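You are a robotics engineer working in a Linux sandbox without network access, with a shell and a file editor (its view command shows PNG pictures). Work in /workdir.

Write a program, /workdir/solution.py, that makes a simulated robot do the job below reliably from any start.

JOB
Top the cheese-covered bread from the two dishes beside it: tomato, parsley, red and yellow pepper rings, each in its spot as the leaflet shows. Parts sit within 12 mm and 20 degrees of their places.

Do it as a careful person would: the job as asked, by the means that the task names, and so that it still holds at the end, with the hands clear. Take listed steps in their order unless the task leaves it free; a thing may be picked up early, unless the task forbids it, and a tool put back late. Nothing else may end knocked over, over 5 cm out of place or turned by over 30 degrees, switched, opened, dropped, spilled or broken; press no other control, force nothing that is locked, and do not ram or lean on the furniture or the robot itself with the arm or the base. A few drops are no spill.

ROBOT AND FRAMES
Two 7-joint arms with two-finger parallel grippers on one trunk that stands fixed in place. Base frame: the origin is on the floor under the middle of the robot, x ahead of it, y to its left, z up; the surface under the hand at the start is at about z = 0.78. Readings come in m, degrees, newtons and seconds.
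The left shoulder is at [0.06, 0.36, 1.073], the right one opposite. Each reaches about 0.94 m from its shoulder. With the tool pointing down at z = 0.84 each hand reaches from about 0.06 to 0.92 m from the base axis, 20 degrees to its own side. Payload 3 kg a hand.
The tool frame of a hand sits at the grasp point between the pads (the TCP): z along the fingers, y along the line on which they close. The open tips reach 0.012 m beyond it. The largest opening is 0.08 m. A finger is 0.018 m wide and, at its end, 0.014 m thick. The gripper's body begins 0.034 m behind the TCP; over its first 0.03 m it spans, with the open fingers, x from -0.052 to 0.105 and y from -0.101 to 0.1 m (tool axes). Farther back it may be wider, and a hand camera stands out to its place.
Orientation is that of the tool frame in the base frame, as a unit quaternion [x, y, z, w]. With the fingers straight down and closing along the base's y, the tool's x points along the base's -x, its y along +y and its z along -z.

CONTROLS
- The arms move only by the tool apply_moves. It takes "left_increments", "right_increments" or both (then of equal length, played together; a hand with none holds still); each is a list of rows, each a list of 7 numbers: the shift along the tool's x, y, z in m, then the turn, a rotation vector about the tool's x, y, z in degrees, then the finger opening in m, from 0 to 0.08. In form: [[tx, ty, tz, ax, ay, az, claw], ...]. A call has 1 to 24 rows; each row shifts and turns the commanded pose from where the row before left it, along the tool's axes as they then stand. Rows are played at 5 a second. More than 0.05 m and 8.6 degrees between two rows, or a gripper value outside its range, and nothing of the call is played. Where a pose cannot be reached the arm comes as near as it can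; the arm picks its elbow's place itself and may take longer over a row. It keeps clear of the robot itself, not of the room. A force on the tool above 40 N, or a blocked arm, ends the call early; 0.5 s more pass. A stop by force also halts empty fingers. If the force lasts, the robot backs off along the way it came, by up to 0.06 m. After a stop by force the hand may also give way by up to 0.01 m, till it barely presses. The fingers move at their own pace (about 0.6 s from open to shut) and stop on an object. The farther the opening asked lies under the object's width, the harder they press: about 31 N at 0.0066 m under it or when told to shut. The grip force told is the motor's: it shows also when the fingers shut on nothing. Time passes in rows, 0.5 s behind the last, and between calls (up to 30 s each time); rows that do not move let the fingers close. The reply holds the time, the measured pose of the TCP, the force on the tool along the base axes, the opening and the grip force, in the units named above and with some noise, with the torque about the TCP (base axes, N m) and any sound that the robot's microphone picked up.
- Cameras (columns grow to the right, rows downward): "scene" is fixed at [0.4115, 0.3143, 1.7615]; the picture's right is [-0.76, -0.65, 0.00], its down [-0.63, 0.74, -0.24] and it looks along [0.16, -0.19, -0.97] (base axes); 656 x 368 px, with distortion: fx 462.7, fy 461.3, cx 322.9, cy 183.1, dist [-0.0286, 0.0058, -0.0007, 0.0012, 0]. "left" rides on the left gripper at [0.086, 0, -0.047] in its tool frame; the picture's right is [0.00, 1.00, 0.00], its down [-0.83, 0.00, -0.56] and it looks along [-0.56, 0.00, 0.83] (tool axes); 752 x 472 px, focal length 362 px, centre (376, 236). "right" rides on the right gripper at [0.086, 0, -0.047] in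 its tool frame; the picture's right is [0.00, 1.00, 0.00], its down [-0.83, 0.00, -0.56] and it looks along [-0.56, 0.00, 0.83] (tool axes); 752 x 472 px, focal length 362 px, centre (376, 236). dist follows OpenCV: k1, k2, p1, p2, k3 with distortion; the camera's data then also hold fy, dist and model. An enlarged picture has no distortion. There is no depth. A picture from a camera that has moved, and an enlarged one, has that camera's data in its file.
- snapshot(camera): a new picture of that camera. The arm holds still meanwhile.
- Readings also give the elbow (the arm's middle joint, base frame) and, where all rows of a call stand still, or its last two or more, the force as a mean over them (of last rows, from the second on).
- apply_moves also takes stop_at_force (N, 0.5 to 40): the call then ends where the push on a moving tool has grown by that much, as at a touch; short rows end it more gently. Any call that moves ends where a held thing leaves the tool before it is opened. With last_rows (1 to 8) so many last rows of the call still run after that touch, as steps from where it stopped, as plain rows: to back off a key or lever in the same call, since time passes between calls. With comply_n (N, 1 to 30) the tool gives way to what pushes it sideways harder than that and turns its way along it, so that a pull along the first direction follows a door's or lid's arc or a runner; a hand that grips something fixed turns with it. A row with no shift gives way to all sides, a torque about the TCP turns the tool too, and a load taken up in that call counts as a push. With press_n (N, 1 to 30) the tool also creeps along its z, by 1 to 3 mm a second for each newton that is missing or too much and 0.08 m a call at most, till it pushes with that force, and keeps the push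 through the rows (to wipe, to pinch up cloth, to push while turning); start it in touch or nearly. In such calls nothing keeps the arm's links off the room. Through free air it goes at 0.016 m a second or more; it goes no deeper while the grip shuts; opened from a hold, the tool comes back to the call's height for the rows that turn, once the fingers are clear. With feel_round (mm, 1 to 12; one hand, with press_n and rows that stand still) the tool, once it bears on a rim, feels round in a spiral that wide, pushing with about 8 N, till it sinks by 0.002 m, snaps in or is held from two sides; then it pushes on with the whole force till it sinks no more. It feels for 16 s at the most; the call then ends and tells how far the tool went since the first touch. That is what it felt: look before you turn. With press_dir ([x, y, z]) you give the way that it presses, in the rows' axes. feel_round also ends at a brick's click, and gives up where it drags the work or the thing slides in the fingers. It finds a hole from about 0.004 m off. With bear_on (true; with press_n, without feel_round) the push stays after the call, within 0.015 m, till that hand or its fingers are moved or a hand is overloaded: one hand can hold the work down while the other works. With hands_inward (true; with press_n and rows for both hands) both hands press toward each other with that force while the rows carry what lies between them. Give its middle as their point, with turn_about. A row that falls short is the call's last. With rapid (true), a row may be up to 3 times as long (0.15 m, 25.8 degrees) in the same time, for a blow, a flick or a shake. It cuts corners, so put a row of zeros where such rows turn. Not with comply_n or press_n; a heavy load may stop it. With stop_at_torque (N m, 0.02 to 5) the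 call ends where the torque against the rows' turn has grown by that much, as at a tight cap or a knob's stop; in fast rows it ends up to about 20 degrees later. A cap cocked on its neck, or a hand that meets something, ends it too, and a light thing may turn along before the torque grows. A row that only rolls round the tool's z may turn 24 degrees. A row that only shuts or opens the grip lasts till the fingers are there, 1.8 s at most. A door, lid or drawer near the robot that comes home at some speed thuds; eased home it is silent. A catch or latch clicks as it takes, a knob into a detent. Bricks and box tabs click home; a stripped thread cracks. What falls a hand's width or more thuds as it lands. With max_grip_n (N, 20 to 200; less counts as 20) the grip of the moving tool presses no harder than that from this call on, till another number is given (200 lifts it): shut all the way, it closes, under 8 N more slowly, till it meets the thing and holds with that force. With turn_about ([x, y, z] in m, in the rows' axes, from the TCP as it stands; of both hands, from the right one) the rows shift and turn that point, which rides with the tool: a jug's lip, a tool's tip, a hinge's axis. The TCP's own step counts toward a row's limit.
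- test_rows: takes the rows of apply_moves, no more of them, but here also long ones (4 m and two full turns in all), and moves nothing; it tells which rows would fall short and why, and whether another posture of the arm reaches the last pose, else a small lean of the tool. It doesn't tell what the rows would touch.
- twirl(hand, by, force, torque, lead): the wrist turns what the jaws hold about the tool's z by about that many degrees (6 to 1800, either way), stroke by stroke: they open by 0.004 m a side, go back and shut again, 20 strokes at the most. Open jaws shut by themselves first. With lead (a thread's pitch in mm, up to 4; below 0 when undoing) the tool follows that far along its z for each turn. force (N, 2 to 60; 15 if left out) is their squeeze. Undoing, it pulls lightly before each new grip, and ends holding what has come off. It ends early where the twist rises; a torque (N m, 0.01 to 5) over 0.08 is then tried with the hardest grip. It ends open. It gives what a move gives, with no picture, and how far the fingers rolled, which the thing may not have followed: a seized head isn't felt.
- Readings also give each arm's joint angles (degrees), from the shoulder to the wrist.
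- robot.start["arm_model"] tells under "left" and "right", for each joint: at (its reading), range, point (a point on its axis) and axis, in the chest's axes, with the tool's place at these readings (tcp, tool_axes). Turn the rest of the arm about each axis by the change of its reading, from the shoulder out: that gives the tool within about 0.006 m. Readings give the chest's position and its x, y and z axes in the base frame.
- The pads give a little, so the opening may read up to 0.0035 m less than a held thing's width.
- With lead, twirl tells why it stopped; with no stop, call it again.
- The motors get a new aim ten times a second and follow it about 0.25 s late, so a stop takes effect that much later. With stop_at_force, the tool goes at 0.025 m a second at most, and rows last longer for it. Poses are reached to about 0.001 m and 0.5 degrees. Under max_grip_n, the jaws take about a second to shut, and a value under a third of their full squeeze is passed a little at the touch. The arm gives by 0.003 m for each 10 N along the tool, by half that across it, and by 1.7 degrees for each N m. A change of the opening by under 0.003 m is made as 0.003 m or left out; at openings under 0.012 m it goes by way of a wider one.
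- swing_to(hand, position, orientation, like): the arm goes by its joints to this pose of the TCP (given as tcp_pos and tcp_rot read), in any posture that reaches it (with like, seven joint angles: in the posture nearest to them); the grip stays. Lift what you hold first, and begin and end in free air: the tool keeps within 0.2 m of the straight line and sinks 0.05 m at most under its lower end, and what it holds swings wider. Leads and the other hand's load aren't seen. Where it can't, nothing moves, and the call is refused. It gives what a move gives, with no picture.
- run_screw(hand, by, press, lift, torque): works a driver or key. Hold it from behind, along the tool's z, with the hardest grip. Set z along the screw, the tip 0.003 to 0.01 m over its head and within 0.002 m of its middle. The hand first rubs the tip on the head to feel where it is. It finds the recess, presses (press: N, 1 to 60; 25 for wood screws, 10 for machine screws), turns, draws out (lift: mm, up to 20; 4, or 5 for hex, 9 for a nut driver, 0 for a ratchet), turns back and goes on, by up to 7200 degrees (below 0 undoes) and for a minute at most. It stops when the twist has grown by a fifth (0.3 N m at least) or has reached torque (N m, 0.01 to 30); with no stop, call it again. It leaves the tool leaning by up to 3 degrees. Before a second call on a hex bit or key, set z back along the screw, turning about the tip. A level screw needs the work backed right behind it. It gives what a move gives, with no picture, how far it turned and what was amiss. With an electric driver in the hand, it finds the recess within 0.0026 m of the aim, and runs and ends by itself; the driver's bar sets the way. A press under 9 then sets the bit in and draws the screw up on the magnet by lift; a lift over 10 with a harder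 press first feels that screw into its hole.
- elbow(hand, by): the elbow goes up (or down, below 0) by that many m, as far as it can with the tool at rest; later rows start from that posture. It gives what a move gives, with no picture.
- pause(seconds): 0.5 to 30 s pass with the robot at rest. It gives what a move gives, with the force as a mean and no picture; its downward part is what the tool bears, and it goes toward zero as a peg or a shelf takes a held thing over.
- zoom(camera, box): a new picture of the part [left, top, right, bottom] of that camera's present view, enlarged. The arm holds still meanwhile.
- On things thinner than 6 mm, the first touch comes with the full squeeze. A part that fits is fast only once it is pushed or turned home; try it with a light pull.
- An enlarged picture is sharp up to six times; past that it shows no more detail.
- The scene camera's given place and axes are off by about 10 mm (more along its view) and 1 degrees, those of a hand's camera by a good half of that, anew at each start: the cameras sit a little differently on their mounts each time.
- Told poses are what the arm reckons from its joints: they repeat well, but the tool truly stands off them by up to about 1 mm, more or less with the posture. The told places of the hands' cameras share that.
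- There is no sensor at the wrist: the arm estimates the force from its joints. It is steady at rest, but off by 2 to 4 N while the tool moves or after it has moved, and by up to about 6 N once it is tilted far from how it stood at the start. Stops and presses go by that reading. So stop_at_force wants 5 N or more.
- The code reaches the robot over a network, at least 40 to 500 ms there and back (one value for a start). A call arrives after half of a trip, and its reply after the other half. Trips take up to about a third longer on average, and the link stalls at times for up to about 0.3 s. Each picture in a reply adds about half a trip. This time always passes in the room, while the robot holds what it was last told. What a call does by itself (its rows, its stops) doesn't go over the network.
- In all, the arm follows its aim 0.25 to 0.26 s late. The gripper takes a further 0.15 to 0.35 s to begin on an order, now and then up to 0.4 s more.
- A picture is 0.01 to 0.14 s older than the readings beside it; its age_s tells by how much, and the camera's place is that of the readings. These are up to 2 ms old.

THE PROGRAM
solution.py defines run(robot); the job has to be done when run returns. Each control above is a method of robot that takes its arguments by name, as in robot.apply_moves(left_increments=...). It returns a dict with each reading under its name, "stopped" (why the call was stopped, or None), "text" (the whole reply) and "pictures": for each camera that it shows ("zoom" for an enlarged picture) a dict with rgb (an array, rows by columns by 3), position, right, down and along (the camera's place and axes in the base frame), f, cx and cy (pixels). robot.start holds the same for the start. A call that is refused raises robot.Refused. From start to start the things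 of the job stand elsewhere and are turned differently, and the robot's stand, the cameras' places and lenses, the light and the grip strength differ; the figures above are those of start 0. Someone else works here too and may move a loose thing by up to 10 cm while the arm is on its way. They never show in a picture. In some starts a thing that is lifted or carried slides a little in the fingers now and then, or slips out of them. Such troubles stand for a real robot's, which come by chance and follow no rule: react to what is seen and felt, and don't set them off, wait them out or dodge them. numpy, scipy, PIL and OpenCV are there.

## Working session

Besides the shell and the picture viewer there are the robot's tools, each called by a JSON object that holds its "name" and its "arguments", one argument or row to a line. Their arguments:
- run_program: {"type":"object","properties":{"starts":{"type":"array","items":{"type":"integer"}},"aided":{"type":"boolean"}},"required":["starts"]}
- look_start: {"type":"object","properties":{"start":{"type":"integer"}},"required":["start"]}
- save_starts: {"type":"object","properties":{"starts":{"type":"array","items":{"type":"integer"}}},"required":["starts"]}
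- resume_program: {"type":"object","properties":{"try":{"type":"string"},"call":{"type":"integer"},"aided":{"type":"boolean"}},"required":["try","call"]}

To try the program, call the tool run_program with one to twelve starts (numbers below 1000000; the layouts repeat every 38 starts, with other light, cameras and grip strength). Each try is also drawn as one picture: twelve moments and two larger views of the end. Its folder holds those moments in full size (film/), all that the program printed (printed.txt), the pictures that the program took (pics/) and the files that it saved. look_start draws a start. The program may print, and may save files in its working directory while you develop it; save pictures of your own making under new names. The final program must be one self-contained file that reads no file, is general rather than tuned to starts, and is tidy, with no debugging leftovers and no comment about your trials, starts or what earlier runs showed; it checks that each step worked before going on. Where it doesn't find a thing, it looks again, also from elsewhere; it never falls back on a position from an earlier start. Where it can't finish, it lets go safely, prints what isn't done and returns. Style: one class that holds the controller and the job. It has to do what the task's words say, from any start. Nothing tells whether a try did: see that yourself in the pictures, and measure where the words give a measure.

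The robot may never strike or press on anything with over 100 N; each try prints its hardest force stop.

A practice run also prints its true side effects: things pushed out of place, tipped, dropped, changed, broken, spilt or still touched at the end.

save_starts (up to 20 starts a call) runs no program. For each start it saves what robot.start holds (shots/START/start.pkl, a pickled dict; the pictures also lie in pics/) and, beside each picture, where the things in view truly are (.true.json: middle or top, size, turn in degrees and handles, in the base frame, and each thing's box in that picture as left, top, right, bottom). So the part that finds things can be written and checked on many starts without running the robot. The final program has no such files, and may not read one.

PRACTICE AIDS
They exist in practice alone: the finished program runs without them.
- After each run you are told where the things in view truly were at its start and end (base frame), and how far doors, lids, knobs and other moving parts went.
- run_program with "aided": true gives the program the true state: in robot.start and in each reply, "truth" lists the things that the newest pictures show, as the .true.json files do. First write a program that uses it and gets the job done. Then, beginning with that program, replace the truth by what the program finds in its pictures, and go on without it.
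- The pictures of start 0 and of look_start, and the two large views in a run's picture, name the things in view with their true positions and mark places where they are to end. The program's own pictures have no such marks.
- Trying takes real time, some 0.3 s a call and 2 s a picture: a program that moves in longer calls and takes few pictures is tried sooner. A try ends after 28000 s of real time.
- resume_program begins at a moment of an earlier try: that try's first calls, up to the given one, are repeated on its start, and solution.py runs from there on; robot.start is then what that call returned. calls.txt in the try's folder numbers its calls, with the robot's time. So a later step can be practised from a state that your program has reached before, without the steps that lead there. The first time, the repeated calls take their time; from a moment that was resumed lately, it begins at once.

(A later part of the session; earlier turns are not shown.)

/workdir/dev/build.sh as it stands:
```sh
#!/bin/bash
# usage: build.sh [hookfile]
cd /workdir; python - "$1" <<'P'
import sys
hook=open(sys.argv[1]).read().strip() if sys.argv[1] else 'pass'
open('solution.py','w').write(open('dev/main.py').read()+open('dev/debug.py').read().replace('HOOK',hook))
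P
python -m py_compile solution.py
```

```bash
cd /workdir; sed -n 380,760p dev/main.py
```

```text
        """A view by the working hand's camera, or another; enlarged if a box is given."""
        camera = camera or self.hand
        reply = self.robot.zoom(camera=camera, box=box) if box else self.robot.snapshot(camera=camera)
        picture = reply['pictures']['zoom' if box else camera]
        if camera not in self.whites:
            self.whites[camera] = white_of(picture['rgb'])
        view = View((picture['rgb'] / self.whites[camera]).astype(np.float32), np.array(picture['position']),
                    np.array([picture[axis] for axis in ('right', 'down', 'along')]).T,
                    np.array([picture['f'], picture.get('fy', picture['f'])]),
                    np.array([picture['cx'], picture['cy']]), picture.get('dist', [0])[0],
                    FINGERS_IN_VIEW if camera in SIDE else np.inf)
        return remount(view, self.mounts.get(camera, np.zeros(6)))

    def close_up(self, view, place):
        """An enlargement of the part of the present view that shows this thing."""
        pixels = view.centre + view.focal * slopes(view, to_base(place, place.shape.halo), place.z)
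        size = np.array(view.rgb.shape[1::-1])
        half = size * min(0.5, (np.ptp(pixels, axis=0) / size).max() / 2)
        middle = np.clip((pixels.min(0) + pixels.max(0)) / 2, half, size - half)
        return self.look(box=np.r_[middle - half, middle + half].astype(int).tolist())

    def look_down(self, xy, height, turn=0):
        """Takes the hand's camera to that height over xy, as squarely above it as the arm allows."""
        self.opening = 0.08
        for aside in (0, 25, -25, 50, -50):
            for lean in (10, 20, 0, -15, -30):
                angle = bearing(xy - SHOULDER[self.hand][:2]) + turn + aside + self.viewpoint
                pose = np.array([0, 0, 0, self.azimuth(xy, angle), lean], float)
                sight = tool_axes(pose) @ SIGHT_LINE
                pose[:3] = np.r_[xy, BOARD_TOP] + sight * height / sight[2] - tool_axes(pose) @ CAMERA
                way = self.strain(pose) < 4 and self.leaflet_gap(pose) > 0.025 and self.route(pose)
                if way:
                    self.move(way, within=0.02)
                    return self.look()
        raise RuntimeError('there is no way to look at the table')

    def bread_guesses(self):
        """Likely places of the bread: its last one, then by the scene camera, then by the hand's."""
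        if self.bread:
            yield self.bread.xy
        for angle in (None, -40, 0, -75):
            if angle is None:
                view = self.look('scene')
            else:
                view = self.look_down(SHOULDER[self.hand][:2] + 0.5 * heading(angle * SIDE[self.hand]), 0.42)
            patches = matches(view, CHEESE, np.array([0.5, 0]), BOARD_TOP, 0.65, 0.003, np.arange(0, 90, 10), 4)
            scored = [(patch.score + matches(view, BREAD, patch.xy, BOARD_TOP, 0.015, 0.0015,
                                             np.arange(0, 90, 5))[0].score, patch.xy) for patch in patches]
            yield from (xy for score, xy in sorted(scored, key=lambda s: -s[0])[:2] if score > 0.6)

    def find_leaflet(self, view, bread):
        """The leaflet's foot: a white edge beyond one side of the bread with print behind it."""
        edges = []
        for yaw in bread.yaw + np.arange(0, 360, 90):
            edge = matches(view, LEAFLET, to_base(bread._replace(yaw=yaw), (0.11, 0.15)), TABLE, 0.13, 0.002,
                           yaw + np.arange(-30, 31, 1.5))[0]
            image, seen = top_view(view, to_base(edge, (0, 0.05)), TABLE, 25, 0.002)
            if edge.score > 0.45 and (np.ptp(image, axis=2) * seen > 50).mean() > 0.05:
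                edges.append(edge)
        return max(edges, key=lambda edge: edge.score, default=None)

    def find_bread(self):
        """Finds the bread, its board and the leaflet from high above, and gives that view."""
        for xy in self.bread_guesses():
            view = self.look_down(xy, 0.35)
            bread = matches(view, BREAD, xy, BOARD_TOP, 0.12, 0.002, np.arange(0, 90, 3))[0]
            if bread.score > 0.25 and length(bread.xy - xy) > 0.05:
                view = self.look_down(bread.xy, 0.35)
            leaflet = bread.score > 0.25 and (self.find_leaflet(view, bread) or self.leaflet)
            if leaflet:
                front = (self.bread or leaflet).yaw
                yaws = front + wrap(bread.yaw - front, 90) + np.arange(-4, 4.1, 0.5)
                self.bread, self.leaflet = matches(view, BREAD, bread.xy, BOARD_TOP, 0.012, 0.0007, yaws)[0], leaflet
                self.board = matches(view, BOARD, self.bread.xy, TABLE, 0.1, 0.002, np.arange(0, 180, 3))[0]
                return view
        raise RuntimeError('the bread and its leaflet are not found')

    def calibrate(self):
        """Measures the seat of the hand's camera. The first view is repeated, to tell a moved bread."""
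        views = [self.look_down(self.bread.xy, height, turn * SIDE[self.hand])
                 for height, turn in ((0.28, 0), (0.22, -65), (0.17, 55), (0.28, 0))]
        self.mounts[self.hand] = mount_error(views, self.bread.xy)

    def find_dish(self, xy):
        """Finds the dish near xy, from right above it, and gives it with that view."""
        for turn in (0, 0, 40, -40):
            view = self.look_down(xy, 0.28, turn)
            dish = matches(view, DISH, xy, TABLE, 0.12, 0.002, np.arange(0, 180, 3))[0]
            if dish.score > 0.4 and length(dish.xy - xy) < 0.045:
                return dish, view
            xy = dish.xy if dish.score > 0.2 else xy
        raise RuntimeError('a dish is not found')

    def supports(self):
        """The things that parts may lie on, highest first, each with the height of its floor."""
        return [(self.bread, BREAD_TOP), (self.board, BOARD_TOP)] + [(dish, DISH_FLOOR) for dish in self.dishes]

    def list_parts(self, sights):
        """Lists the parts that the views show, each view round the thing that it was aimed at."""
        found = []
        for view, aim in sights:
            for shape in (TOMATO, RED, YELLOW, GREEN, TUFT):
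                for rough in matches(view, shape, aim.xy, BOARD_TOP, 0.19, 0.001, (0, 40, 80), 6):
                    slope = slopes(view, rough.xy, BOARD_TOP + shape.height)
                    z = next((z for thing, z in self.supports()
                              if outside(thing, ground(view, slope, z + shape.height)) < 0), TABLE)
                    xy = ground(view, slope, z + shape.height)
                    x, y = to_local(self.leaflet, xy)
                    if rough.score > 0.25 and (abs(x) > 0.24 or y < 0):
                        part = measure(view, Place(shape, xy, 0, z), 0.005)
                        blur = length(view.position - [*xy, z]) / view.focal[0]
                        found.append((part.score - 150 * blur - length(xy - view.position[:2]), part))
        self.parts = []
        for _, part in sorted(found, key=lambda f: -f[0]):
            if part.score > 0.45 and all(length(part.xy - other.xy) > 0.016 for other in self.parts):
                self.parts.append(part)

    def survey(self):
        """Looks afresh at the bread and, unless it is finished, at both dishes."""
        view = self.find_bread()
        if self.hand not in self.mounts:
            self.calibrate()
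            view = self.find_bread()
        sights = [(view, self.bread), (self.close_up(view, self.bread), self.bread)]
        self.list_parts(sights)
        if self.missing():
            dishes = []
            for xy in [dish.xy for dish in self.dishes] or to_base(self.bread, DISH_SPOTS):
                dish, view = self.find_dish(xy)
                dishes.append(dish)
                sights += [(view, dish), (self.close_up(view, dish), dish)]
            self.dishes = dishes
            self.list_parts(sights)

    # Planning

    def seated(self, shape, spot):
        """The part that lies in this spot as the leaflet shows, if there is one."""
        for part in self.parts:
            if (part.shape is shape and length(to_local(self.bread, part.xy) - spot) < 0.009
                    and abs(wrap(part.yaw - self.bread.yaw, shape.period)) < 14):
                return part
        return None

    def missing(self):
        return [step for step, (shape, spot) in enumerate(RECIPE) if not self.seated(shape, spot)]

    def grasp_pose(self, place, angle, lean):
        """The pose with the pads round a part and the finger tips just over what it lies on."""
        c, s = heading(lean)
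        height = place.shape.grip.tip_height + 0.012 * c + 0.009 * s
        xy = place.xy + heading(angle) * (height - place.shape.height / 2) * s / c
        return np.array([*xy, place.z + height, self.azimuth(xy, angle), lean])

    def crowding(self, place, angle, opening, others):
        """A cost for a part and the fingers beside it coming close to other parts, rims and edges."""
        grip = place.shape.grip
        fingers = FINGER + [0, opening / 2]
        fingers = to_base(place._replace(yaw=angle), np.vstack([fingers, -fingers]))
        room = min((min(length(fingers - other.xy).min(), length(place.xy - other.xy) - grip.width / 2)
                    - other.shape.grip.width / 2 for other in others), default=1)
        cost = max(0, 0.004 - room) * 1500 if room > -0.001 else np.inf
        for thing, floor in self.supports():
            if floor == place.z == DISH_FLOOR and outside(thing, place.xy) < 0:
                cost += max(0, outside(thing, fingers).max() + 0.012 - grip.tip_height) * 700
            elif floor >= place.z and outside(thing, place.xy) > 0:
                cost += max(0, 0.003 - outside(thing, fingers).min()) * 1500
        return cost

    def holds(self, places, opening, others):
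        """The ways to have the fingers round a part at the first of the places, or else at another."""
        for angle in places[0].yaw + np.arange(0, 180, 7.5):
            costs = [self.crowding(place, angle, opening, others) + length(place.xy - places[0].xy) * 400
                     for place in places]
            place = places[np.argmin(costs)]
            for pose in (self.grasp_pose(place, angle + flip, lean) for flip in (0, 180) for lean in LEANS):
                gap = self.leaflet_gap(pose)
                cost = min(costs) + self.strain(pose) + pose[4] / 16 + max(0, 0.02 - gap) * 150
                if gap > 0.003 and np.isfinite(cost):
                    yield Hold(cost, place, pose)

    def carry_way(self, take, put):
        """The poses over the two ends of a carry, just high enough to clear the toppings."""
        lift = BREAD_TOP + CARRY
        return [raised(hold.pose, lift - hold.place.z) for hold in (take, put)]

    def plan(self, shape, spot):
        """Chooses a free part and how to hold it, so that it arrives turned as on the leaflet."""
        done = [self.seated(*step) for step in RECIPE]
        free = [part for part in self.parts if part.shape is shape and all(part is not other for other in done)]
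        shifts = sorted((shift for shift in grid(3, 0.002).reshape(-1, 2) if length(shift) < 0.0061), key=length)
        goals = [Place(shape, xy, self.bread.yaw, BREAD_TOP) for xy in to_base(self.bread, np.add(spot, shifts))]
        options, start = [], self.pose()
        for part in [part for part in free if part.z == BREAD_TOP] or free:
            others = [other for other in self.parts if other is not part]
            puts = list(self.holds(goals, shape.grip.width + 0.003, others))
            for take in self.holds([part], shape.grip.width + 0.007, others):
                cost = take.cost + abs(take.pose[3] - start[3]) / 360 + 20 * max(0, 0.65 - part.score)
                for put in puts:
                    turn = put.pose[3] - take.pose[3]
                    if put.pose[4] == take.pose[4] and abs(wrap(part.yaw + turn - self.bread.yaw, shape.period)) < 1:
                        options.append((cost + put.cost + abs(turn) / 90, take, put))
        if not options:
            raise RuntimeError(f'no {shape.name} can be brought to its spot')
        costs = np.array([cost for cost, _, _ in options])
        angles = np.array([(take.pose[3], put.pose[3]) for _, take, put in options])
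        for _ in range(16):
            best = costs.argmin()
            _, take, put = options[best]
            way = self.route(raised(take.pose, HOVER), [take.pose, *self.carry_way(take, put), put.pose])
            if way:
                return way, take, put
            costs += 1.5 * (abs(angles - angles[best]) < 25).sum(1) ** 2
        raise RuntimeError(f'the {shape.name} is out of reach')

    # Handling

    def lower(self, pose):
        """Comes down on a pose, the last part slowly and ready to stop at a touch."""
        self.move([raised(pose, 0.014)], step=0.015, within=0.002)
        self.move([pose], step=0.003, within=0.0012, stop_at_force=8)

    def rise(self):
        pose = self.pose()
        self.move([raised(pose, 0.015), raised(pose, HOVER)], step=0.015)

    def pinch(self, grip):
        """Closes on a part a millimetre at a time, until it is just held.

        The jaws stop on millimetre steps and squeeze hard when asked for less than the
        step they are on, so each opening is asked a little above one of these steps.
        """
        for opening in grip.opening - 0.001 * np.arange(5):
            phase = np.angle(np.exp(2000j * np.pi * np.array(self.free_gaps)).sum()) / (2000 * np.pi)
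            self.set_fingers(phase + round(opening - phase, 3) + 0.00029)
            if self.reading('grip_force') > grip.least_force:
                return
            self.free_gaps = []
            self.set_fingers(grip.width + 0.007)
        raise RuntimeError('the fingers found nothing to hold')

    def check_load(self, view, put):
        """Checks that the part is still held. Gives the pose that sets it down as it now sits."""
        pose, shape = self.pose(), put.place.shape
        due = put.place._replace(xy=put.place.xy + (pose - put.pose)[:2], z=BREAD_TOP + (pose - put.pose)[2])
        seen = measure(view._replace(fingers=np.inf), due, 0.012)
        if seen.score < 0.5 and self.reading('grip_force') < 0.4:
            return None
        shift = seen.xy - due.xy
        if seen.score < 0.5 or length(shift) < 0.003:
            return raised(put.pose, 0.001)
        slant = (view.position[:2] - due.xy) / (view.position[2] - due.z - shape.height)
        sunk = np.clip(shift @ slant / (slant @ slant), 0, 0.007)
        return put.pose + np.r_[sunk * slant - shift, 0.001 + sunk, 0, 0]

    def check_bread(self, view):
        yaws = self.bread.yaw + np.arange(-12, 13, 2)
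        bread = matches(view, BREAD, self.bread.xy, BOARD_TOP, 0.02, 0.001, yaws)[0]
        if bread.score < 0.12 or length(bread.xy - self.bread.xy) > 0.004 or abs(bread.yaw - self.bread.yaw) > 5:
            raise RuntimeError('the bread is not where it was')

    def deliver(self, take, put):
        """Carries the held part to its spot, or back to where it lay if it cannot go there."""
        over_take, over_put = self.carry_way(take, put)
        try:
            self.move([over_take], step=0.015)
            self.move([over_put], step=0.025)
            view = self.look()
            pose = self.check_load(view, put)
            if pose is not None:
                self.check_bread(view)
                self.lower(pose)
        except RuntimeError:
            self.move([np.r_[self.pose()[:2], over_put[2], self.pose()[3:]]], step=0.015)
            self.move([over_take], step=0.025)
            self.lower(raised(take.pose, 0.001))
            raise
        if pose is None:
            raise RuntimeError(f'the {put.place.shape.name} has slipped out')

    def lay(self, shape, spot, slack):
        """Brings one part to its spot and checks how it lies there.

        The slack says how far a close look at the part may differ from the survey.
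        """
        way, take, put = self.plan(shape, spot)
        self.opening, self.free_gaps = shape.grip.width + 0.012, []
        self.move(way)
        part = measure(self.look(), take.place, 0.02)
        turn = wrap(part.yaw - take.place.yaw, shape.period)
        if part.score < 0.45 or length(part.xy - take.place.xy) > 0.005 * slack or abs(turn) > 12 * slack:
            raise RuntimeError(f'the {shape.name} is not where it was')
        self.parts = [other for other in self.parts if other is not take.place]
        take = Hold(take.cost, part, self.grasp_pose(part, take.pose[3] + turn, take.pose[4]))
        self.opening = shape.grip.width + 0.007
        try:
            self.lower(take.pose)
            self.pinch(shape.grip)
            self.deliver(take, put)
        finally:
            self.set_fingers(max(self.opening, shape.grip.width + 0.003))
            self.rise()
        part = measure(self.look(), put.place, 0.012)
        self.parts.append(part)
        if part.score < 0.4 or not self.seated(shape, spot):
            raise RuntimeError(f'the {shape.name} does not lie well')

    # The job

    def make_room(self):
        """Lifts both hands over the leaflet and parks them, which frees the scene camera's view."""
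        for hand in ('right', 'left'):
            self.hand = hand
            self.move([raised(self.pose(), PARK_HEIGHT - self.pose()[2])], within=0.02)
            self.park()

    def top_bread(self):
        """Lays what is missing until a fresh look shows it finished, or the tries are used up."""
        failures = Counter()
        for attempt in range(24):
            step = None
            try:
                self.survey()
                steps = [step for step in self.missing() if failures[step] < 6]
                if not steps:
                    return
                for step in steps:
                    self.lay(*RECIPE[step], slack=1 + failures[step])
            except (RuntimeError, self.robot.Refused) as trouble:
                print(f'Looking again: {trouble}')
                failures[step] += 1
                self.viewpoint = (20, -20, 0)[attempt % 3]
                if failures[step] % 3 == 0:
                    self.change_hands()

    def run(self):
        try:
            self.make_room()
            self.top_bread()
            self.park()
        except (RuntimeError, self.robot.Refused) as trouble:
            print(f'Stopped: {trouble}')
        for step in self.missing():
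            shape, spot = RECIPE[step]
            print(f'Not done: the {shape.name} at {spot}')
        if not self.missing():
            print('The bread is topped as the leaflet shows.')


def run(robot):
    PizzaJob(robot).run()
```

```bash
cd /workdir; dev/build.sh; tail -5 solution.py; ls runs/021_start0 runs/021_start0/pics | head -60; head -40 runs/021_start0/log.txt
```

```text
def run(robot):
    j = Debug(Spy(robot))
    try: j.run()
    except Exception: log(traceback.format_exc()); raise
    finally: log('end call', j.robot.n, 't', j.readings['clock'], 'tests', j.robot.tests); pickle.dump((j.mounts, j.whites), open('cams.pkl', 'wb'))
runs/021_start0:
calls.txt
cams.pkl
film
film.png
log.txt
pics
printed.txt
solution.py

runs/021_start0/pics:
000_left.json
000_left.png
000_right.json
000_right.png
000_scene.json
000_scene.png
009_scene.json
009_scene.png
013_left.json
013_left.png
016_left.json
016_left.png
020_left.json
020_left.png
023_left.json
023_left.png
027_left.json
027_left.png
030_left.json
030_left.png
031_zoom.json
031_zoom.png
035_left.json
035_left.png
036_zoom.json
036_zoom.png
039_left.json
039_left.png
040_zoom.json
040_zoom.png
041_zoom.json
041_zoom.png
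042_zoom.json
042_zoom.png
043_zoom.json
043_zoom.png
044_zoom.json
044_zoom.png
048_left.json
048_left.png
057_left.json
057_left.png
063_left.json
063_left.png
066_left.json
066_left.png
074_left.json
074_left.png
080_left.json
survey call 6 t 11.1 left
   view 10 [  0.527   0.098   1.084 -29.3     9.961]
   view 13 [  0.553   0.074   1.014 -30.283  10.36 ]
   view 16 [  0.549   0.057   0.955 -95.055   9.507]
   view 19 [ 0.579  0.088  0.905 25.034 10.172]
   view 22 [  0.552   0.074   1.015 -30.261  10.019]
  mount [-8.654  0.41  -0.353] [0.1   0.843 0.03 ]
   view 25 [  0.537   0.084   1.085 -30.15   10.022]
   view 29 [ 0.732  0.245  1.014 -9.65   9.65 ]
   view 33 [  0.387  -0.085   1.016 -53.594  10.417]
   tuftzoom 34 parsle [394.5 -32.3] y0 z0.784 s0.77
   tuftzoom 35 parsle [ 316.5 -104.3] y0 z0.784 s0.76
   tuftzoom 36 parsle [447.5 -84.3] y0 z0.784 s0.75
   tuftzoom 37 parsle [ 370.5 -154.3] y0 z0.784 s0.75
     bread [548.7  72.6] y224 z0.796 s0.80 [0. 0.] 0
     board [548.7  72.6] y45 z0.780 s0.58 [0. 0.] 2
     leafle [ 603.  -118.5] y225 z0.780 s0.71 [ 92.2 176. ] 2
     dish [754.  256.7] y72 z0.780 s0.71 [-275.7    7.8] 28
     dish [381.5 -94.3] y45 z0.780 s0.75 [236.2   6. ] 2
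     green  [703.7 219. ] y84 z0.784 s0.86 [-213.2    0.5] -20
     parsle [394.6 -32. ] y0 z0.784 s0.85 [183.8 -30.2] 0
     yellow [718.3 271.2] y88 z0.784 s0.85 [-259.8  -27.3] -16
     parsle [ 315.9 -104.5] y0 z0.784 s0.85 [290.8 -31.8] 0
     red pe [736.5 317.7] y16 z0.784 s0.86 [-304.9  -48.5] 32
     parsle [448.  -84.6] y0 z0.784 s0.87 [181.3  44.7] 0
     tomato [ 407.9 -117.4] y-34 z0.784 s0.85 [232.9  40.9] -18
     parsle [ 371. -155.] y0 z0.784 s0.87 [285.6  42.8] 0
     yellow [769.9 197.7] y96 z0.784 s0.85 [-246.6   61.5] -8
     red pe [785.6 247.6] y20 z0.784 s0.86 [-292.3   36.1] 36
     green  [804.8 295. ] y36 z0.784 s0.85 [-338.8   14.9] 52
tomato slice (0, 0) call 38 t 39.8
   take 0.0 [  0.408  -0.117   0.798 -56.817   0.   ] put 0.0 [  0.549   0.073   0.828 -39.      0.   ] shift [0. 0.] tests 11 | was tomato [ 407.9 -117.4] y-34 z0.784 s0.85
     saw 41 tomato [ 408.3 -117. ] y-34 z0.784 s0.87 diff [0.4 0.4] 0
     down [-0.  -0.4 -0.4] [-0.1, 2.0, 0.7]
     ask 28.33 gap 28.4 F 1.4
      STOP 45 stopped in row 1 (left hand): the held thing left the tool; the commanded pose is now the measured one
     saw 48 tomato [549.   73.3] y-20 z0.838 s0.77 diff [0. 0.] -4
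     load F 1.6 [0. 0. 1.]
     down [0.4 0.2 0.1] [-1.7, 2.4, 1.9]
     ask 34.00 gap 34.3 F 0.0
```

{"name": "run_program", "arguments": {
  "starts": [1,2,3,4,5,6,9,12,19,23]
}}

```text
start 1: the program ran to its end; ended at 232 s after 177 calls; force stops 0; side effects: none; picture: runs/022_start1/film.png
truly, at the start (base frame, m): red pepper ring middle [0.815, 0.189, 0.788], turned -128.0 degrees; red pepper ring middle [0.833, 0.106, 0.788], turned 118.0 degrees; yellow pepper ring middle [0.799, 0.067, 0.788], turned 74.0 degrees; yellow pepper ring middle [0.781, 0.153, 0.788], turned -57.0 degrees; curly parsley tuft middle [0.47, -0.11, 0.791], turned -84.0 degrees; curly parsley tuft middle [0.391, -0.184, 0.791], turned -143.0 degrees; curly parsley tuft middle [0.524, -0.162, 0.791], turned -174.0 degrees; curly parsley tuft middle [0.447, -0.234, 0.791], turned 111.0 degrees; cherry tomato slice middle [0.484, -0.196, 0.788], turned -156.0 degrees; pizza leaflet middle [0.737, -0.263, 0.913], turned -134.0 degrees; square garnish dish middle [0.458, -0.173, 0.785], turned -136.0 degrees; cheese-covered bread middle [0.62, 0.002, 0.805], turned -135.0 degrees; small pizza board middle [0.62, 0.002, 0.788], turned -135.0 degrees; green pepper ring middle [0.745, 0.112, 0.788], turned -179.0 degrees; square pepper dish middle [0.808, 0.127, 0.785], turned -132.0 degrees
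truly, at the end (base frame, m): red pepper ring middle [0.667, 0.0, 0.818], turned -135.0 degrees; red pepper ring middle [0.573, 0.003, 0.818], turned -133.0 degrees; yellow pepper ring middle [0.621, 0.05, 0.818], turned 106.0 degrees; yellow pepper ring middle [0.621, -0.044, 0.818], turned -16.0 degrees; curly parsley tuft middle [0.653, -0.029, 0.821], turned -71.0 degrees; curly parsley tuft middle [0.588, -0.031, 0.821], turned 170.0 degrees; curly parsley tuft middle [0.589, 0.034, 0.821], turned -137.0 degrees; curly parsley tuft middle [0.654, 0.034, 0.821], turned 111.0 degrees; cherry tomato slice middle [0.62, 0.002, 0.818], turned -138.0 degrees
The bread is topped as the leaflet shows.

start 2: the program ran to its end; ended at 308 s after 231 calls; force stops 0; side effects: none; picture: runs/022_start2/film.png
truly, at the start (base frame, m): red pepper ring middle [0.794, 0.11, 0.788], turned -131.0 degrees; red pepper ring middle [0.807, 0.027, 0.788], turned 115.0 degrees; yellow pepper ring middle [0.771, -0.011, 0.788], turned 71.0 degrees; yellow pepper ring middle [0.757, 0.077, 0.788], turned -60.0 degrees; curly parsley tuft middle [0.433, -0.217, 0.791], turned -90.0 degrees; curly parsley tuft middle [0.348, -0.283, 0.791], turned -148.0 degrees; curly parsley tuft middle [0.482, -0.273, 0.791], turned -180.0 degrees; curly parsley tuft middle [0.399, -0.338, 0.791], turned 106.0 degrees; cherry tomato slice middle [0.439, -0.303, 0.788], turned -161.0 degrees; pizza leaflet middle [0.692, -0.345, 0.913], turned -136.0 degrees; square garnish dish middle [0.415, -0.278, 0.785], turned -141.0 degrees; cheese-covered bread middle [0.585, -0.104, 0.805], turned -135.0 degrees; small pizza board middle [0.585, -0.104, 0.788], turned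 -135.0 degrees
truly, at the end (base frame, m): red pepper ring middle [0.631, -0.105, 0.818], turned -133.0 degrees; red pepper ring middle [0.538, -0.105, 0.818], turned -135.0 degrees; yellow pepper ring middle [0.583, -0.055, 0.818], turned 105.0 degrees; yellow pepper ring middle [0.586, -0.15, 0.818], turned -17.0 degrees; curly parsley tuft middle [0.552, -0.072, 0.821], turned -103.0 degrees; curly parsley tuft middle [0.616, -0.136, 0.821], turned -154.0 degrees; curly parsley tuft middle [0.617, -0.07, 0.821], turned -134.0 degrees; curly parsley tuft middle [0.552, -0.134, 0.821], turned 105.0 degrees; cherry tomato slice middle [0.585, -0.103, 0.818], turned -138.0 degrees
Looking again: the bread is not where it was
Looking again: the bread is not where it was
The bread is topped as the leaflet shows.

start 3: the program ran to its end; ended at 286 s after 174 calls; force stops 0; side effects: none; picture: runs/022_start3/film.png
truly, at the start (base frame, m): red pepper ring middle [0.774, 0.072, 0.788], turned -138.0 degrees; red pepper ring middle [0.777, -0.012, 0.788], turned 109.0 degrees; yellow pepper ring middle [0.737, -0.045, 0.788], turned 64.0 degrees; yellow pepper ring middle [0.734, 0.043, 0.788], turned -66.0 degrees; curly parsley tuft middle [0.404, -0.235, 0.791], turned -90.0 degrees; curly parsley tuft middle [0.319, -0.302, 0.791], turned -148.0 degrees; curly parsley tuft middle [0.454, -0.292, 0.791], turned -180.0 degrees; curly parsley tuft middle [0.371, -0.357, 0.791], turned 106.0 degrees; cherry tomato slice middle [0.411, -0.322, 0.788], turned -161.0 degrees; square garnish dish middle [0.387, -0.297, 0.785], turned -141.0 degrees; pizza leaflet middle [0.634, -0.396, 0.913], turned -134.0 degrees; cheese-covered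 bread middle [0.549, -0.139, 0.805], turned -135.0 degrees; small pizza board middle [0.549, -0.139, 0.788], turned -135.0 degrees
truly, at the end (base frame, m): red pepper ring middle [0.596, -0.14, 0.818], turned -136.0 degrees; red pepper ring middle [0.503, -0.14, 0.818], turned 105.0 degrees; yellow pepper ring middle [0.551, -0.093, 0.818], turned -19.0 degrees; yellow pepper ring middle [0.551, -0.186, 0.818], turned -17.0 degrees; curly parsley tuft middle [0.519, -0.108, 0.821], turned -104.0 degrees; curly parsley tuft middle [0.58, -0.171, 0.821], turned -156.0 degrees; curly parsley tuft middle [0.583, -0.107, 0.821], turned -119.0 degrees; curly parsley tuft middle [0.519, -0.171, 0.821], turned 106.0 degrees; cherry tomato slice middle [0.551, -0.139, 0.818], turned -138.0 degrees
The bread is topped as the leaflet shows.

start 4: the program ran to its end; ended at 238 s after 175 calls; force stops 0; side effects: none; picture: runs/022_start4/film.png
truly, at the start (base frame, m): red pepper ring middle [0.812, 0.216, 0.788], turned -127.0 degrees; red pepper ring middle [0.831, 0.134, 0.788], turned 120.0 degrees; yellow pepper ring middle [0.799, 0.094, 0.788], turned 76.0 degrees; yellow pepper ring middle [0.778, 0.18, 0.788], turned -55.0 degrees; curly parsley tuft middle [0.468, -0.096, 0.791], turned -87.0 degrees; curly parsley tuft middle [0.386, -0.166, 0.791], turned -145.0 degrees; curly parsley tuft middle [0.52, -0.15, 0.791], turned -177.0 degrees; curly parsley tuft middle [0.439, -0.218, 0.791], turned 109.0 degrees; cherry tomato slice middle [0.478, -0.182, 0.788], turned -159.0 degrees; pizza leaflet middle [0.687, -0.251, 0.913], turned -137.0 degrees; square garnish dish middle [0.453, -0.158, 0.785], turned -138.0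 degrees; green pepper ring middle [0.744, 0.138, 0.788], turned -177.0 degrees; cheese-covered bread middle [0.62, 0.002, 0.805], turned -135.0 degrees; small pizza board middle [0.62, 0.002, 0.788], turned -135.0 degrees; square pepper dish middle [0.806, 0.154, 0.785], turned -130.0 degrees; green pepper ring middle [0.866, 0.171, 0.788], turned 132.0 degrees
truly, at the end (base frame, m): red pepper ring middle [0.666, 0.0, 0.818], turned -135.0 degrees; red pepper ring middle [0.572, 0.003, 0.818], turned -135.0 degrees; yellow pepper ring middle [0.621, 0.051, 0.818], turned 104.0 degrees; yellow pepper ring middle [0.621, -0.044, 0.818], turned -15.0 degrees; curly parsley tuft middle [0.655, -0.028, 0.821], turned -58.0 degrees; curly parsley tuft middle [0.588, 0.036, 0.821], turned -100.0 degrees; curly parsley tuft middle [0.588, -0.031, 0.821], turned 129.0 degrees; curly parsley tuft middle [0.653, 0.034, 0.821], turned 109.0 degrees; cherry tomato slice middle [0.62, 0.002, 0.818], turned -138.0 degrees
The bread is topped as the leaflet shows.

start 5: the program ran to its end; ended at 240 s after 171 calls; force stops 0; side effects: none; picture: runs/022_start5/film.png
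truly, at the start (base frame, m): red pepper ring middle [0.833, 0.336, 0.788], turned -139.0 degrees; red pepper ring middle [0.836, 0.252, 0.788], turned 108.0 degrees; yellow pepper ring middle [0.795, 0.219, 0.788], turned 64.0 degrees; yellow pepper ring middle [0.793, 0.308, 0.788], turned -67.0 degrees; curly parsley tuft middle [0.442, -0.02, 0.791], turned -81.0 degrees; curly parsley tuft middle [0.368, -0.099, 0.791], turned -139.0 degrees; curly parsley tuft middle [0.499, -0.069, 0.791], turned -171.0 degrees; curly parsley tuft middle [0.426, -0.145, 0.791], turned 115.0 degrees; cherry tomato slice middle [0.461, -0.105, 0.788], turned -153.0 degrees; pizza leaflet middle [0.707, -0.174, 0.913], turned -135.0 degrees; green pepper ring middle [0.751, 0.274, 0.788], turned 171.0 degrees; cheese-covered bread middle [0.62, 0.073, 0.805], turned -135.0 degrees; small pizza board middle [0.62, 0.073, 0.788], turned -135.0 degrees; square garnish dish middle [0.434, -0.084, 0.785], turned -132.0 degrees; square pepper dish middle [0.815, 0.277, 0.785], turned -142.0 degrees; green pepper ring middle [0.878, 0.281, 0.788], turned 120.0 degrees
truly, at the end (base frame, m): red pepper ring middle [0.667, 0.07, 0.818], turned -135.0 degrees; red pepper ring middle [0.574, 0.074, 0.818], turned 103.0 degrees; yellow pepper ring middle [0.619, 0.028, 0.818], turned 103.0 degrees; yellow pepper ring middle [0.624, 0.119, 0.818], turned -15.0 degrees; curly parsley tuft middle [0.652, 0.041, 0.821], turned -53.0 degrees; curly parsley tuft middle [0.588, 0.041, 0.821], turned -103.0 degrees; curly parsley tuft middle [0.589, 0.105, 0.821], turned -142.0 degrees; curly parsley tuft middle [0.653, 0.105, 0.821], turned 113.0 degrees; cherry tomato slice middle [0.621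, 0.073, 0.818], turned -138.0 degrees
The bread is topped as the leaflet shows.

start 6: the program ran to its end; ended at 352 s after 233 calls; force stops 0; side effects: none; picture: runs/022_start6/film.png
truly, at the start (base frame, m): red pepper ring middle [0.732, 0.074, 0.788], turned -128.0 degrees; red pepper ring middle [0.75, -0.008, 0.788], turned 119.0 degrees; yellow pepper ring middle [0.717, -0.048, 0.788], turned 75.0 degrees; yellow pepper ring middle [0.698, 0.038, 0.788], turned -56.0 degrees; curly parsley tuft middle [0.395, -0.245, 0.791], turned -93.0 degrees; curly parsley tuft middle [0.306, -0.307, 0.791], turned -151.0 degrees; curly parsley tuft middle [0.441, -0.305, 0.791], turned 177.0 degrees; curly parsley tuft middle [0.354, -0.364, 0.791], turned 103.0 degrees; cherry tomato slice middle [0.396, -0.332, 0.788], turned -165.0 degrees; pizza leaflet middle [0.636, -0.403, 0.913], turned -141.0 degrees; green pepper ring middle [0.663, -0.003, 0.788], turned -178.0 degrees; cheese-covered bread middle [0.549, -0.139, 0.805], turned -135.0 degrees; small pizza board middle [0.549, -0.139, 0.788], turned -135.0 degrees; square pepper dish middle [0.725, 0.012, 0.785], turned -131.0 degrees; square garnish dish middle [0.374, -0.306, 0.785], turned -144.0 degrees; green pepper ring middle [0.786, 0.027, 0.788], turned 131.0 degrees
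truly, at the end (base frame, m): red pepper ring middle [0.594, -0.141, 0.818], turned -136.0 degrees; red pepper ring middle [0.501, -0.137, 0.818], turned 103.0 degrees; yellow pepper ring middle [0.551, -0.091, 0.818], turned 103.0 degrees; yellow pepper ring middle [0.549, -0.185, 0.818], turned -16.0 degrees; curly parsley tuft middle [0.516, -0.106, 0.821], turned -109.0 degrees; curly parsley tuft middle [0.58, -0.172, 0.821], turned -152.0 degrees; curly parsley tuft middle [0.584, -0.107, 0.821], turned -124.0 degrees; curly parsley tuft middle [0.516, -0.168, 0.821], turned 102.0 degrees; cherry tomato slice middle [0.549, -0.138, 0.818], turned -138.0 degrees
Looking again: the bread is not where it was
Looking again: the bread is not where it was
The bread is topped as the leaflet shows.

start 9: the program ran to its end; ended at 242 s after 173 calls; force stops 0; side effects: none; picture: runs/022_start9/film.png
truly, at the start (base frame, m): red pepper ring middle [0.367, 0.615, 0.788], turned -75.0 degrees; red pepper ring middle [0.443, 0.58, 0.788], turned 172.0 degrees; yellow pepper ring middle [0.455, 0.529, 0.788], turned 128.0 degrees; yellow pepper ring middle [0.375, 0.566, 0.788], turned -3.0 degrees; curly parsley tuft middle [0.364, 0.119, 0.791], turned -41.0 degrees; curly parsley tuft middle [0.357, 0.012, 0.791], turned -99.0 degrees; curly parsley tuft middle [0.439, 0.119, 0.791], turned -131.0 degrees; curly parsley tuft middle [0.432, 0.013, 0.791], turned 155.0 degrees; cherry tomato slice middle [0.433, 0.066, 0.788], turned -113.0 degrees; green pepper ring middle [0.387, 0.513, 0.788], turned -125.0 degrees; square pepper dish middle [0.412, 0.572, 0.785], turned -78.0 degrees; pizza leaflet middle [0.621, 0.195,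 0.913], turned -92.0 degrees; square garnish dish middle [0.399, 0.065, 0.785], turned -92.0 degrees; green pepper ring middle [0.436, 0.63, 0.788], turned -176.0 degrees; cheese-covered bread middle [0.387, 0.29, 0.805], turned -90.0 degrees; bread slice middle [0.676, 0.524, 0.813]
truly, at the end (base frame, m): red pepper ring middle [0.421, 0.322, 0.818], turned -89.0 degrees; red pepper ring middle [0.354, 0.258, 0.818], turned 154.0 degrees; yellow pepper ring middle [0.354, 0.324, 0.818], turned 149.0 degrees; yellow pepper ring middle [0.421, 0.258, 0.818], turned 27.0 degrees; curly parsley tuft middle [0.342, 0.29, 0.821], turned -45.0 degrees; curly parsley tuft middle [0.434, 0.29, 0.821], turned -99.0 degrees; curly parsley tuft middle [0.386, 0.243, 0.821], turned -139.0 degrees; curly parsley tuft middle [0.388, 0.337, 0.821], turned 154.0 degrees; cherry tomato slice middle [0.388, 0.289, 0.818], turned -93.0 degrees; green pepper ring middle [0.436, 0.63, 0.788], turned -176.0 degrees
The bread is topped as the leaflet shows.

start 12: the program ran to its end; ended at 266 s after 175 calls; force stops 0; side effects: none; picture: runs/022_start12/film.png
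truly, at the start (base frame, m): red pepper ring middle [0.327, 0.66, 0.788], turned -87.0 degrees; red pepper ring middle [0.394, 0.609, 0.788], turned 159.0 degrees; yellow pepper ring middle [0.395, 0.557, 0.788], turned 115.0 degrees; yellow pepper ring middle [0.324, 0.61, 0.788], turned -16.0 degrees; curly parsley tuft middle [0.315, 0.203, 0.791], turned -45.0 degrees; curly parsley tuft middle [0.301, 0.096, 0.791], turned -103.0 degrees; curly parsley tuft middle [0.39, 0.198, 0.791], turned -135.0 degrees; curly parsley tuft middle [0.376, 0.094, 0.791], turned 151.0 degrees; cherry tomato slice middle [0.38, 0.146, 0.788], turned -116.0 degrees; green pepper ring middle [0.325, 0.556, 0.788], turned -138.0 degrees; square pepper dish middle [0.362, 0.608, 0.785], turned -91.0 degrees; cheese-covered bread middle [0.337, 0.39, 0.805], turned -90.0 degrees; green pepper ring middle [0.399, 0.659, 0.788], turned 171.0 degrees; small pizza board middle [0.337, 0.39, 0.788], turned -90.0 degrees; square garnish dish middle [0.346, 0.147, 0.785], turned -96.0 degrees; pizza leaflet middle [0.598, 0.284, 0.913], turned -94.0 degrees
truly, at the end (base frame, m): red pepper ring middle [0.303, 0.355, 0.818], turned -94.0 degrees; red pepper ring middle [0.369, 0.423, 0.818], turned 146.0 degrees; yellow pepper ring middle [0.304, 0.424, 0.818], turned 28.0 degrees; yellow pepper ring middle [0.368, 0.356, 0.818], turned -90.0 degrees; curly parsley tuft middle [0.293, 0.39, 0.821], turned 8.0 degrees; curly parsley tuft middle [0.382, 0.39, 0.821], turned -103.0 degrees; curly parsley tuft middle [0.336, 0.344, 0.821], turned -173.0 degrees; curly parsley tuft middle [0.339, 0.434, 0.821], turned 150.0 degrees; cherry tomato slice middle [0.337, 0.39, 0.818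], turned -95.0 degrees; green pepper ring middle [0.399, 0.659, 0.788], turned 171.0 degrees; square pepper dish middle [0.362, 0.608, 0.785], turned -91.0 degrees; green pepper ring middle [0.325, 0.556, 0.788], turned -138.0 degrees
The bread is topped as the leaflet shows.

start 19: the program ran to its end; ended at 318 s after 231 calls; force stops 0; side effects: none; picture: runs/022_start19/film.png
truly, at the start (base frame, m): red pepper ring middle [0.784, 0.218, 0.788], turned -120.0 degrees; red pepper ring middle [0.813, 0.139, 0.788], turned 127.0 degrees; yellow pepper ring middle [0.785, 0.095, 0.788], turned 82.0 degrees; yellow pepper ring middle [0.754, 0.178, 0.788], turned -48.0 degrees; curly parsley tuft middle [0.426, -0.127, 0.791], turned -89.0 degrees; curly parsley tuft middle [0.342, -0.194, 0.791], turned -147.0 degrees; curly parsley tuft middle [0.476, -0.183, 0.791], turned -179.0 degrees; curly parsley tuft middle [0.393, -0.248, 0.791], turned 107.0 degrees; cherry tomato slice middle [0.433, -0.213, 0.788], turned -160.0 degrees; square garnish dish middle [0.409, -0.189, 0.785], turned -140.0 degrees; pizza leaflet middle [0.644, -0.266, 0.913], turned -135.0 degrees; cheese-covered bread middle [0.585, -0.033, 0.805], turned -135.0 degrees; small pizza board middle [0.585, -0.033, 0.788], turned -135.0 degrees; green pepper ring middle [0.725, 0.133, 0.788], turned -170.0 degrees; square pepper dish middle [0.785, 0.156, 0.785], turned -123.0 degrees; green pepper ring middle [0.843, 0.18, 0.788], turned 139.0 degrees
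truly, at the end (base frame, m): red pepper ring middle [0.631, -0.034, 0.818], turned -139.0 degrees; red pepper ring middle [0.538, -0.031, 0.818], turned 107.0 degrees; yellow pepper ring middle [0.584, 0.016, 0.818], turned 102.0 degrees; yellow pepper ring middle [0.585, -0.079, 0.818], turned -16.0 degrees; curly parsley tuft middle [0.618, -0.063, 0.821], turned -52.0 degrees; curly parsley tuft middle [0.619, 0.0, 0.821], turned 174.0 degrees; curly parsley tuft middle [0.552, -0.066, 0.821], turned 142.0 degrees; curly parsley tuft middle [0.553, -0.001, 0.821], turned 151.0 degrees; cherry tomato slice middle [0.584, -0.033, 0.818], turned -138.0 degrees
Looking again: the bread is not where it was
Looking again: the bread is not where it was
The bread is topped as the leaflet shows.

start 23: the program ran to its end; ended at 311 s after 186 calls; force stops 0; side effects: none; picture: runs/022_start23/film.png
truly, at the start (base frame, m): red pepper ring middle [0.798, 0.084, 0.788], turned -111.0 degrees; red pepper ring middle [0.839, 0.01, 0.788], turned 135.0 degrees; yellow pepper ring middle [0.818, -0.037, 0.788], turned 91.0 degrees; yellow pepper ring middle [0.775, 0.04, 0.788], turned -40.0 degrees; curly parsley tuft middle [0.46, -0.245, 0.791], turned -85.0 degrees; curly parsley tuft middle [0.381, -0.318, 0.791], turned -143.0 degrees; curly parsley tuft middle [0.514, -0.297, 0.791], turned -175.0 degrees; curly parsley tuft middle [0.437, -0.368, 0.791], turned 111.0 degrees; cherry tomato slice middle [0.474, -0.33, 0.788], turned -156.0 degrees; square garnish dish middle [0.448, -0.308, 0.785], turned -136.0 degrees; pizza leaflet middle [0.686, -0.396, 0.913], turned -133.0 degrees; cheese-covered bread middle [0.62,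 -0.139, 0.805], turned -135.0 degrees; small pizza board middle [0.62, -0.139, 0.788], turned -135.0 degrees
truly, at the end (base frame, m): red pepper ring middle [0.665, -0.139, 0.818], turned -134.0 degrees; red pepper ring middle [0.573, -0.138, 0.818], turned 105.0 degrees; yellow pepper ring middle [0.618, -0.087, 0.818], turned 101.0 degrees; yellow pepper ring middle [0.622, -0.186, 0.818], turned -18.0 degrees; curly parsley tuft middle [0.586, -0.107, 0.821], turned -100.0 degrees; curly parsley tuft middle [0.652, -0.172, 0.821], turned -149.0 degrees; curly parsley tuft middle [0.652, -0.106, 0.821], turned 140.0 degrees; curly parsley tuft middle [0.587, -0.171, 0.821], turned 105.0 degrees; cherry tomato slice middle [0.62, -0.139, 0.818], turned -139.0 degrees
The bread is topped as the leaflet shows.
```

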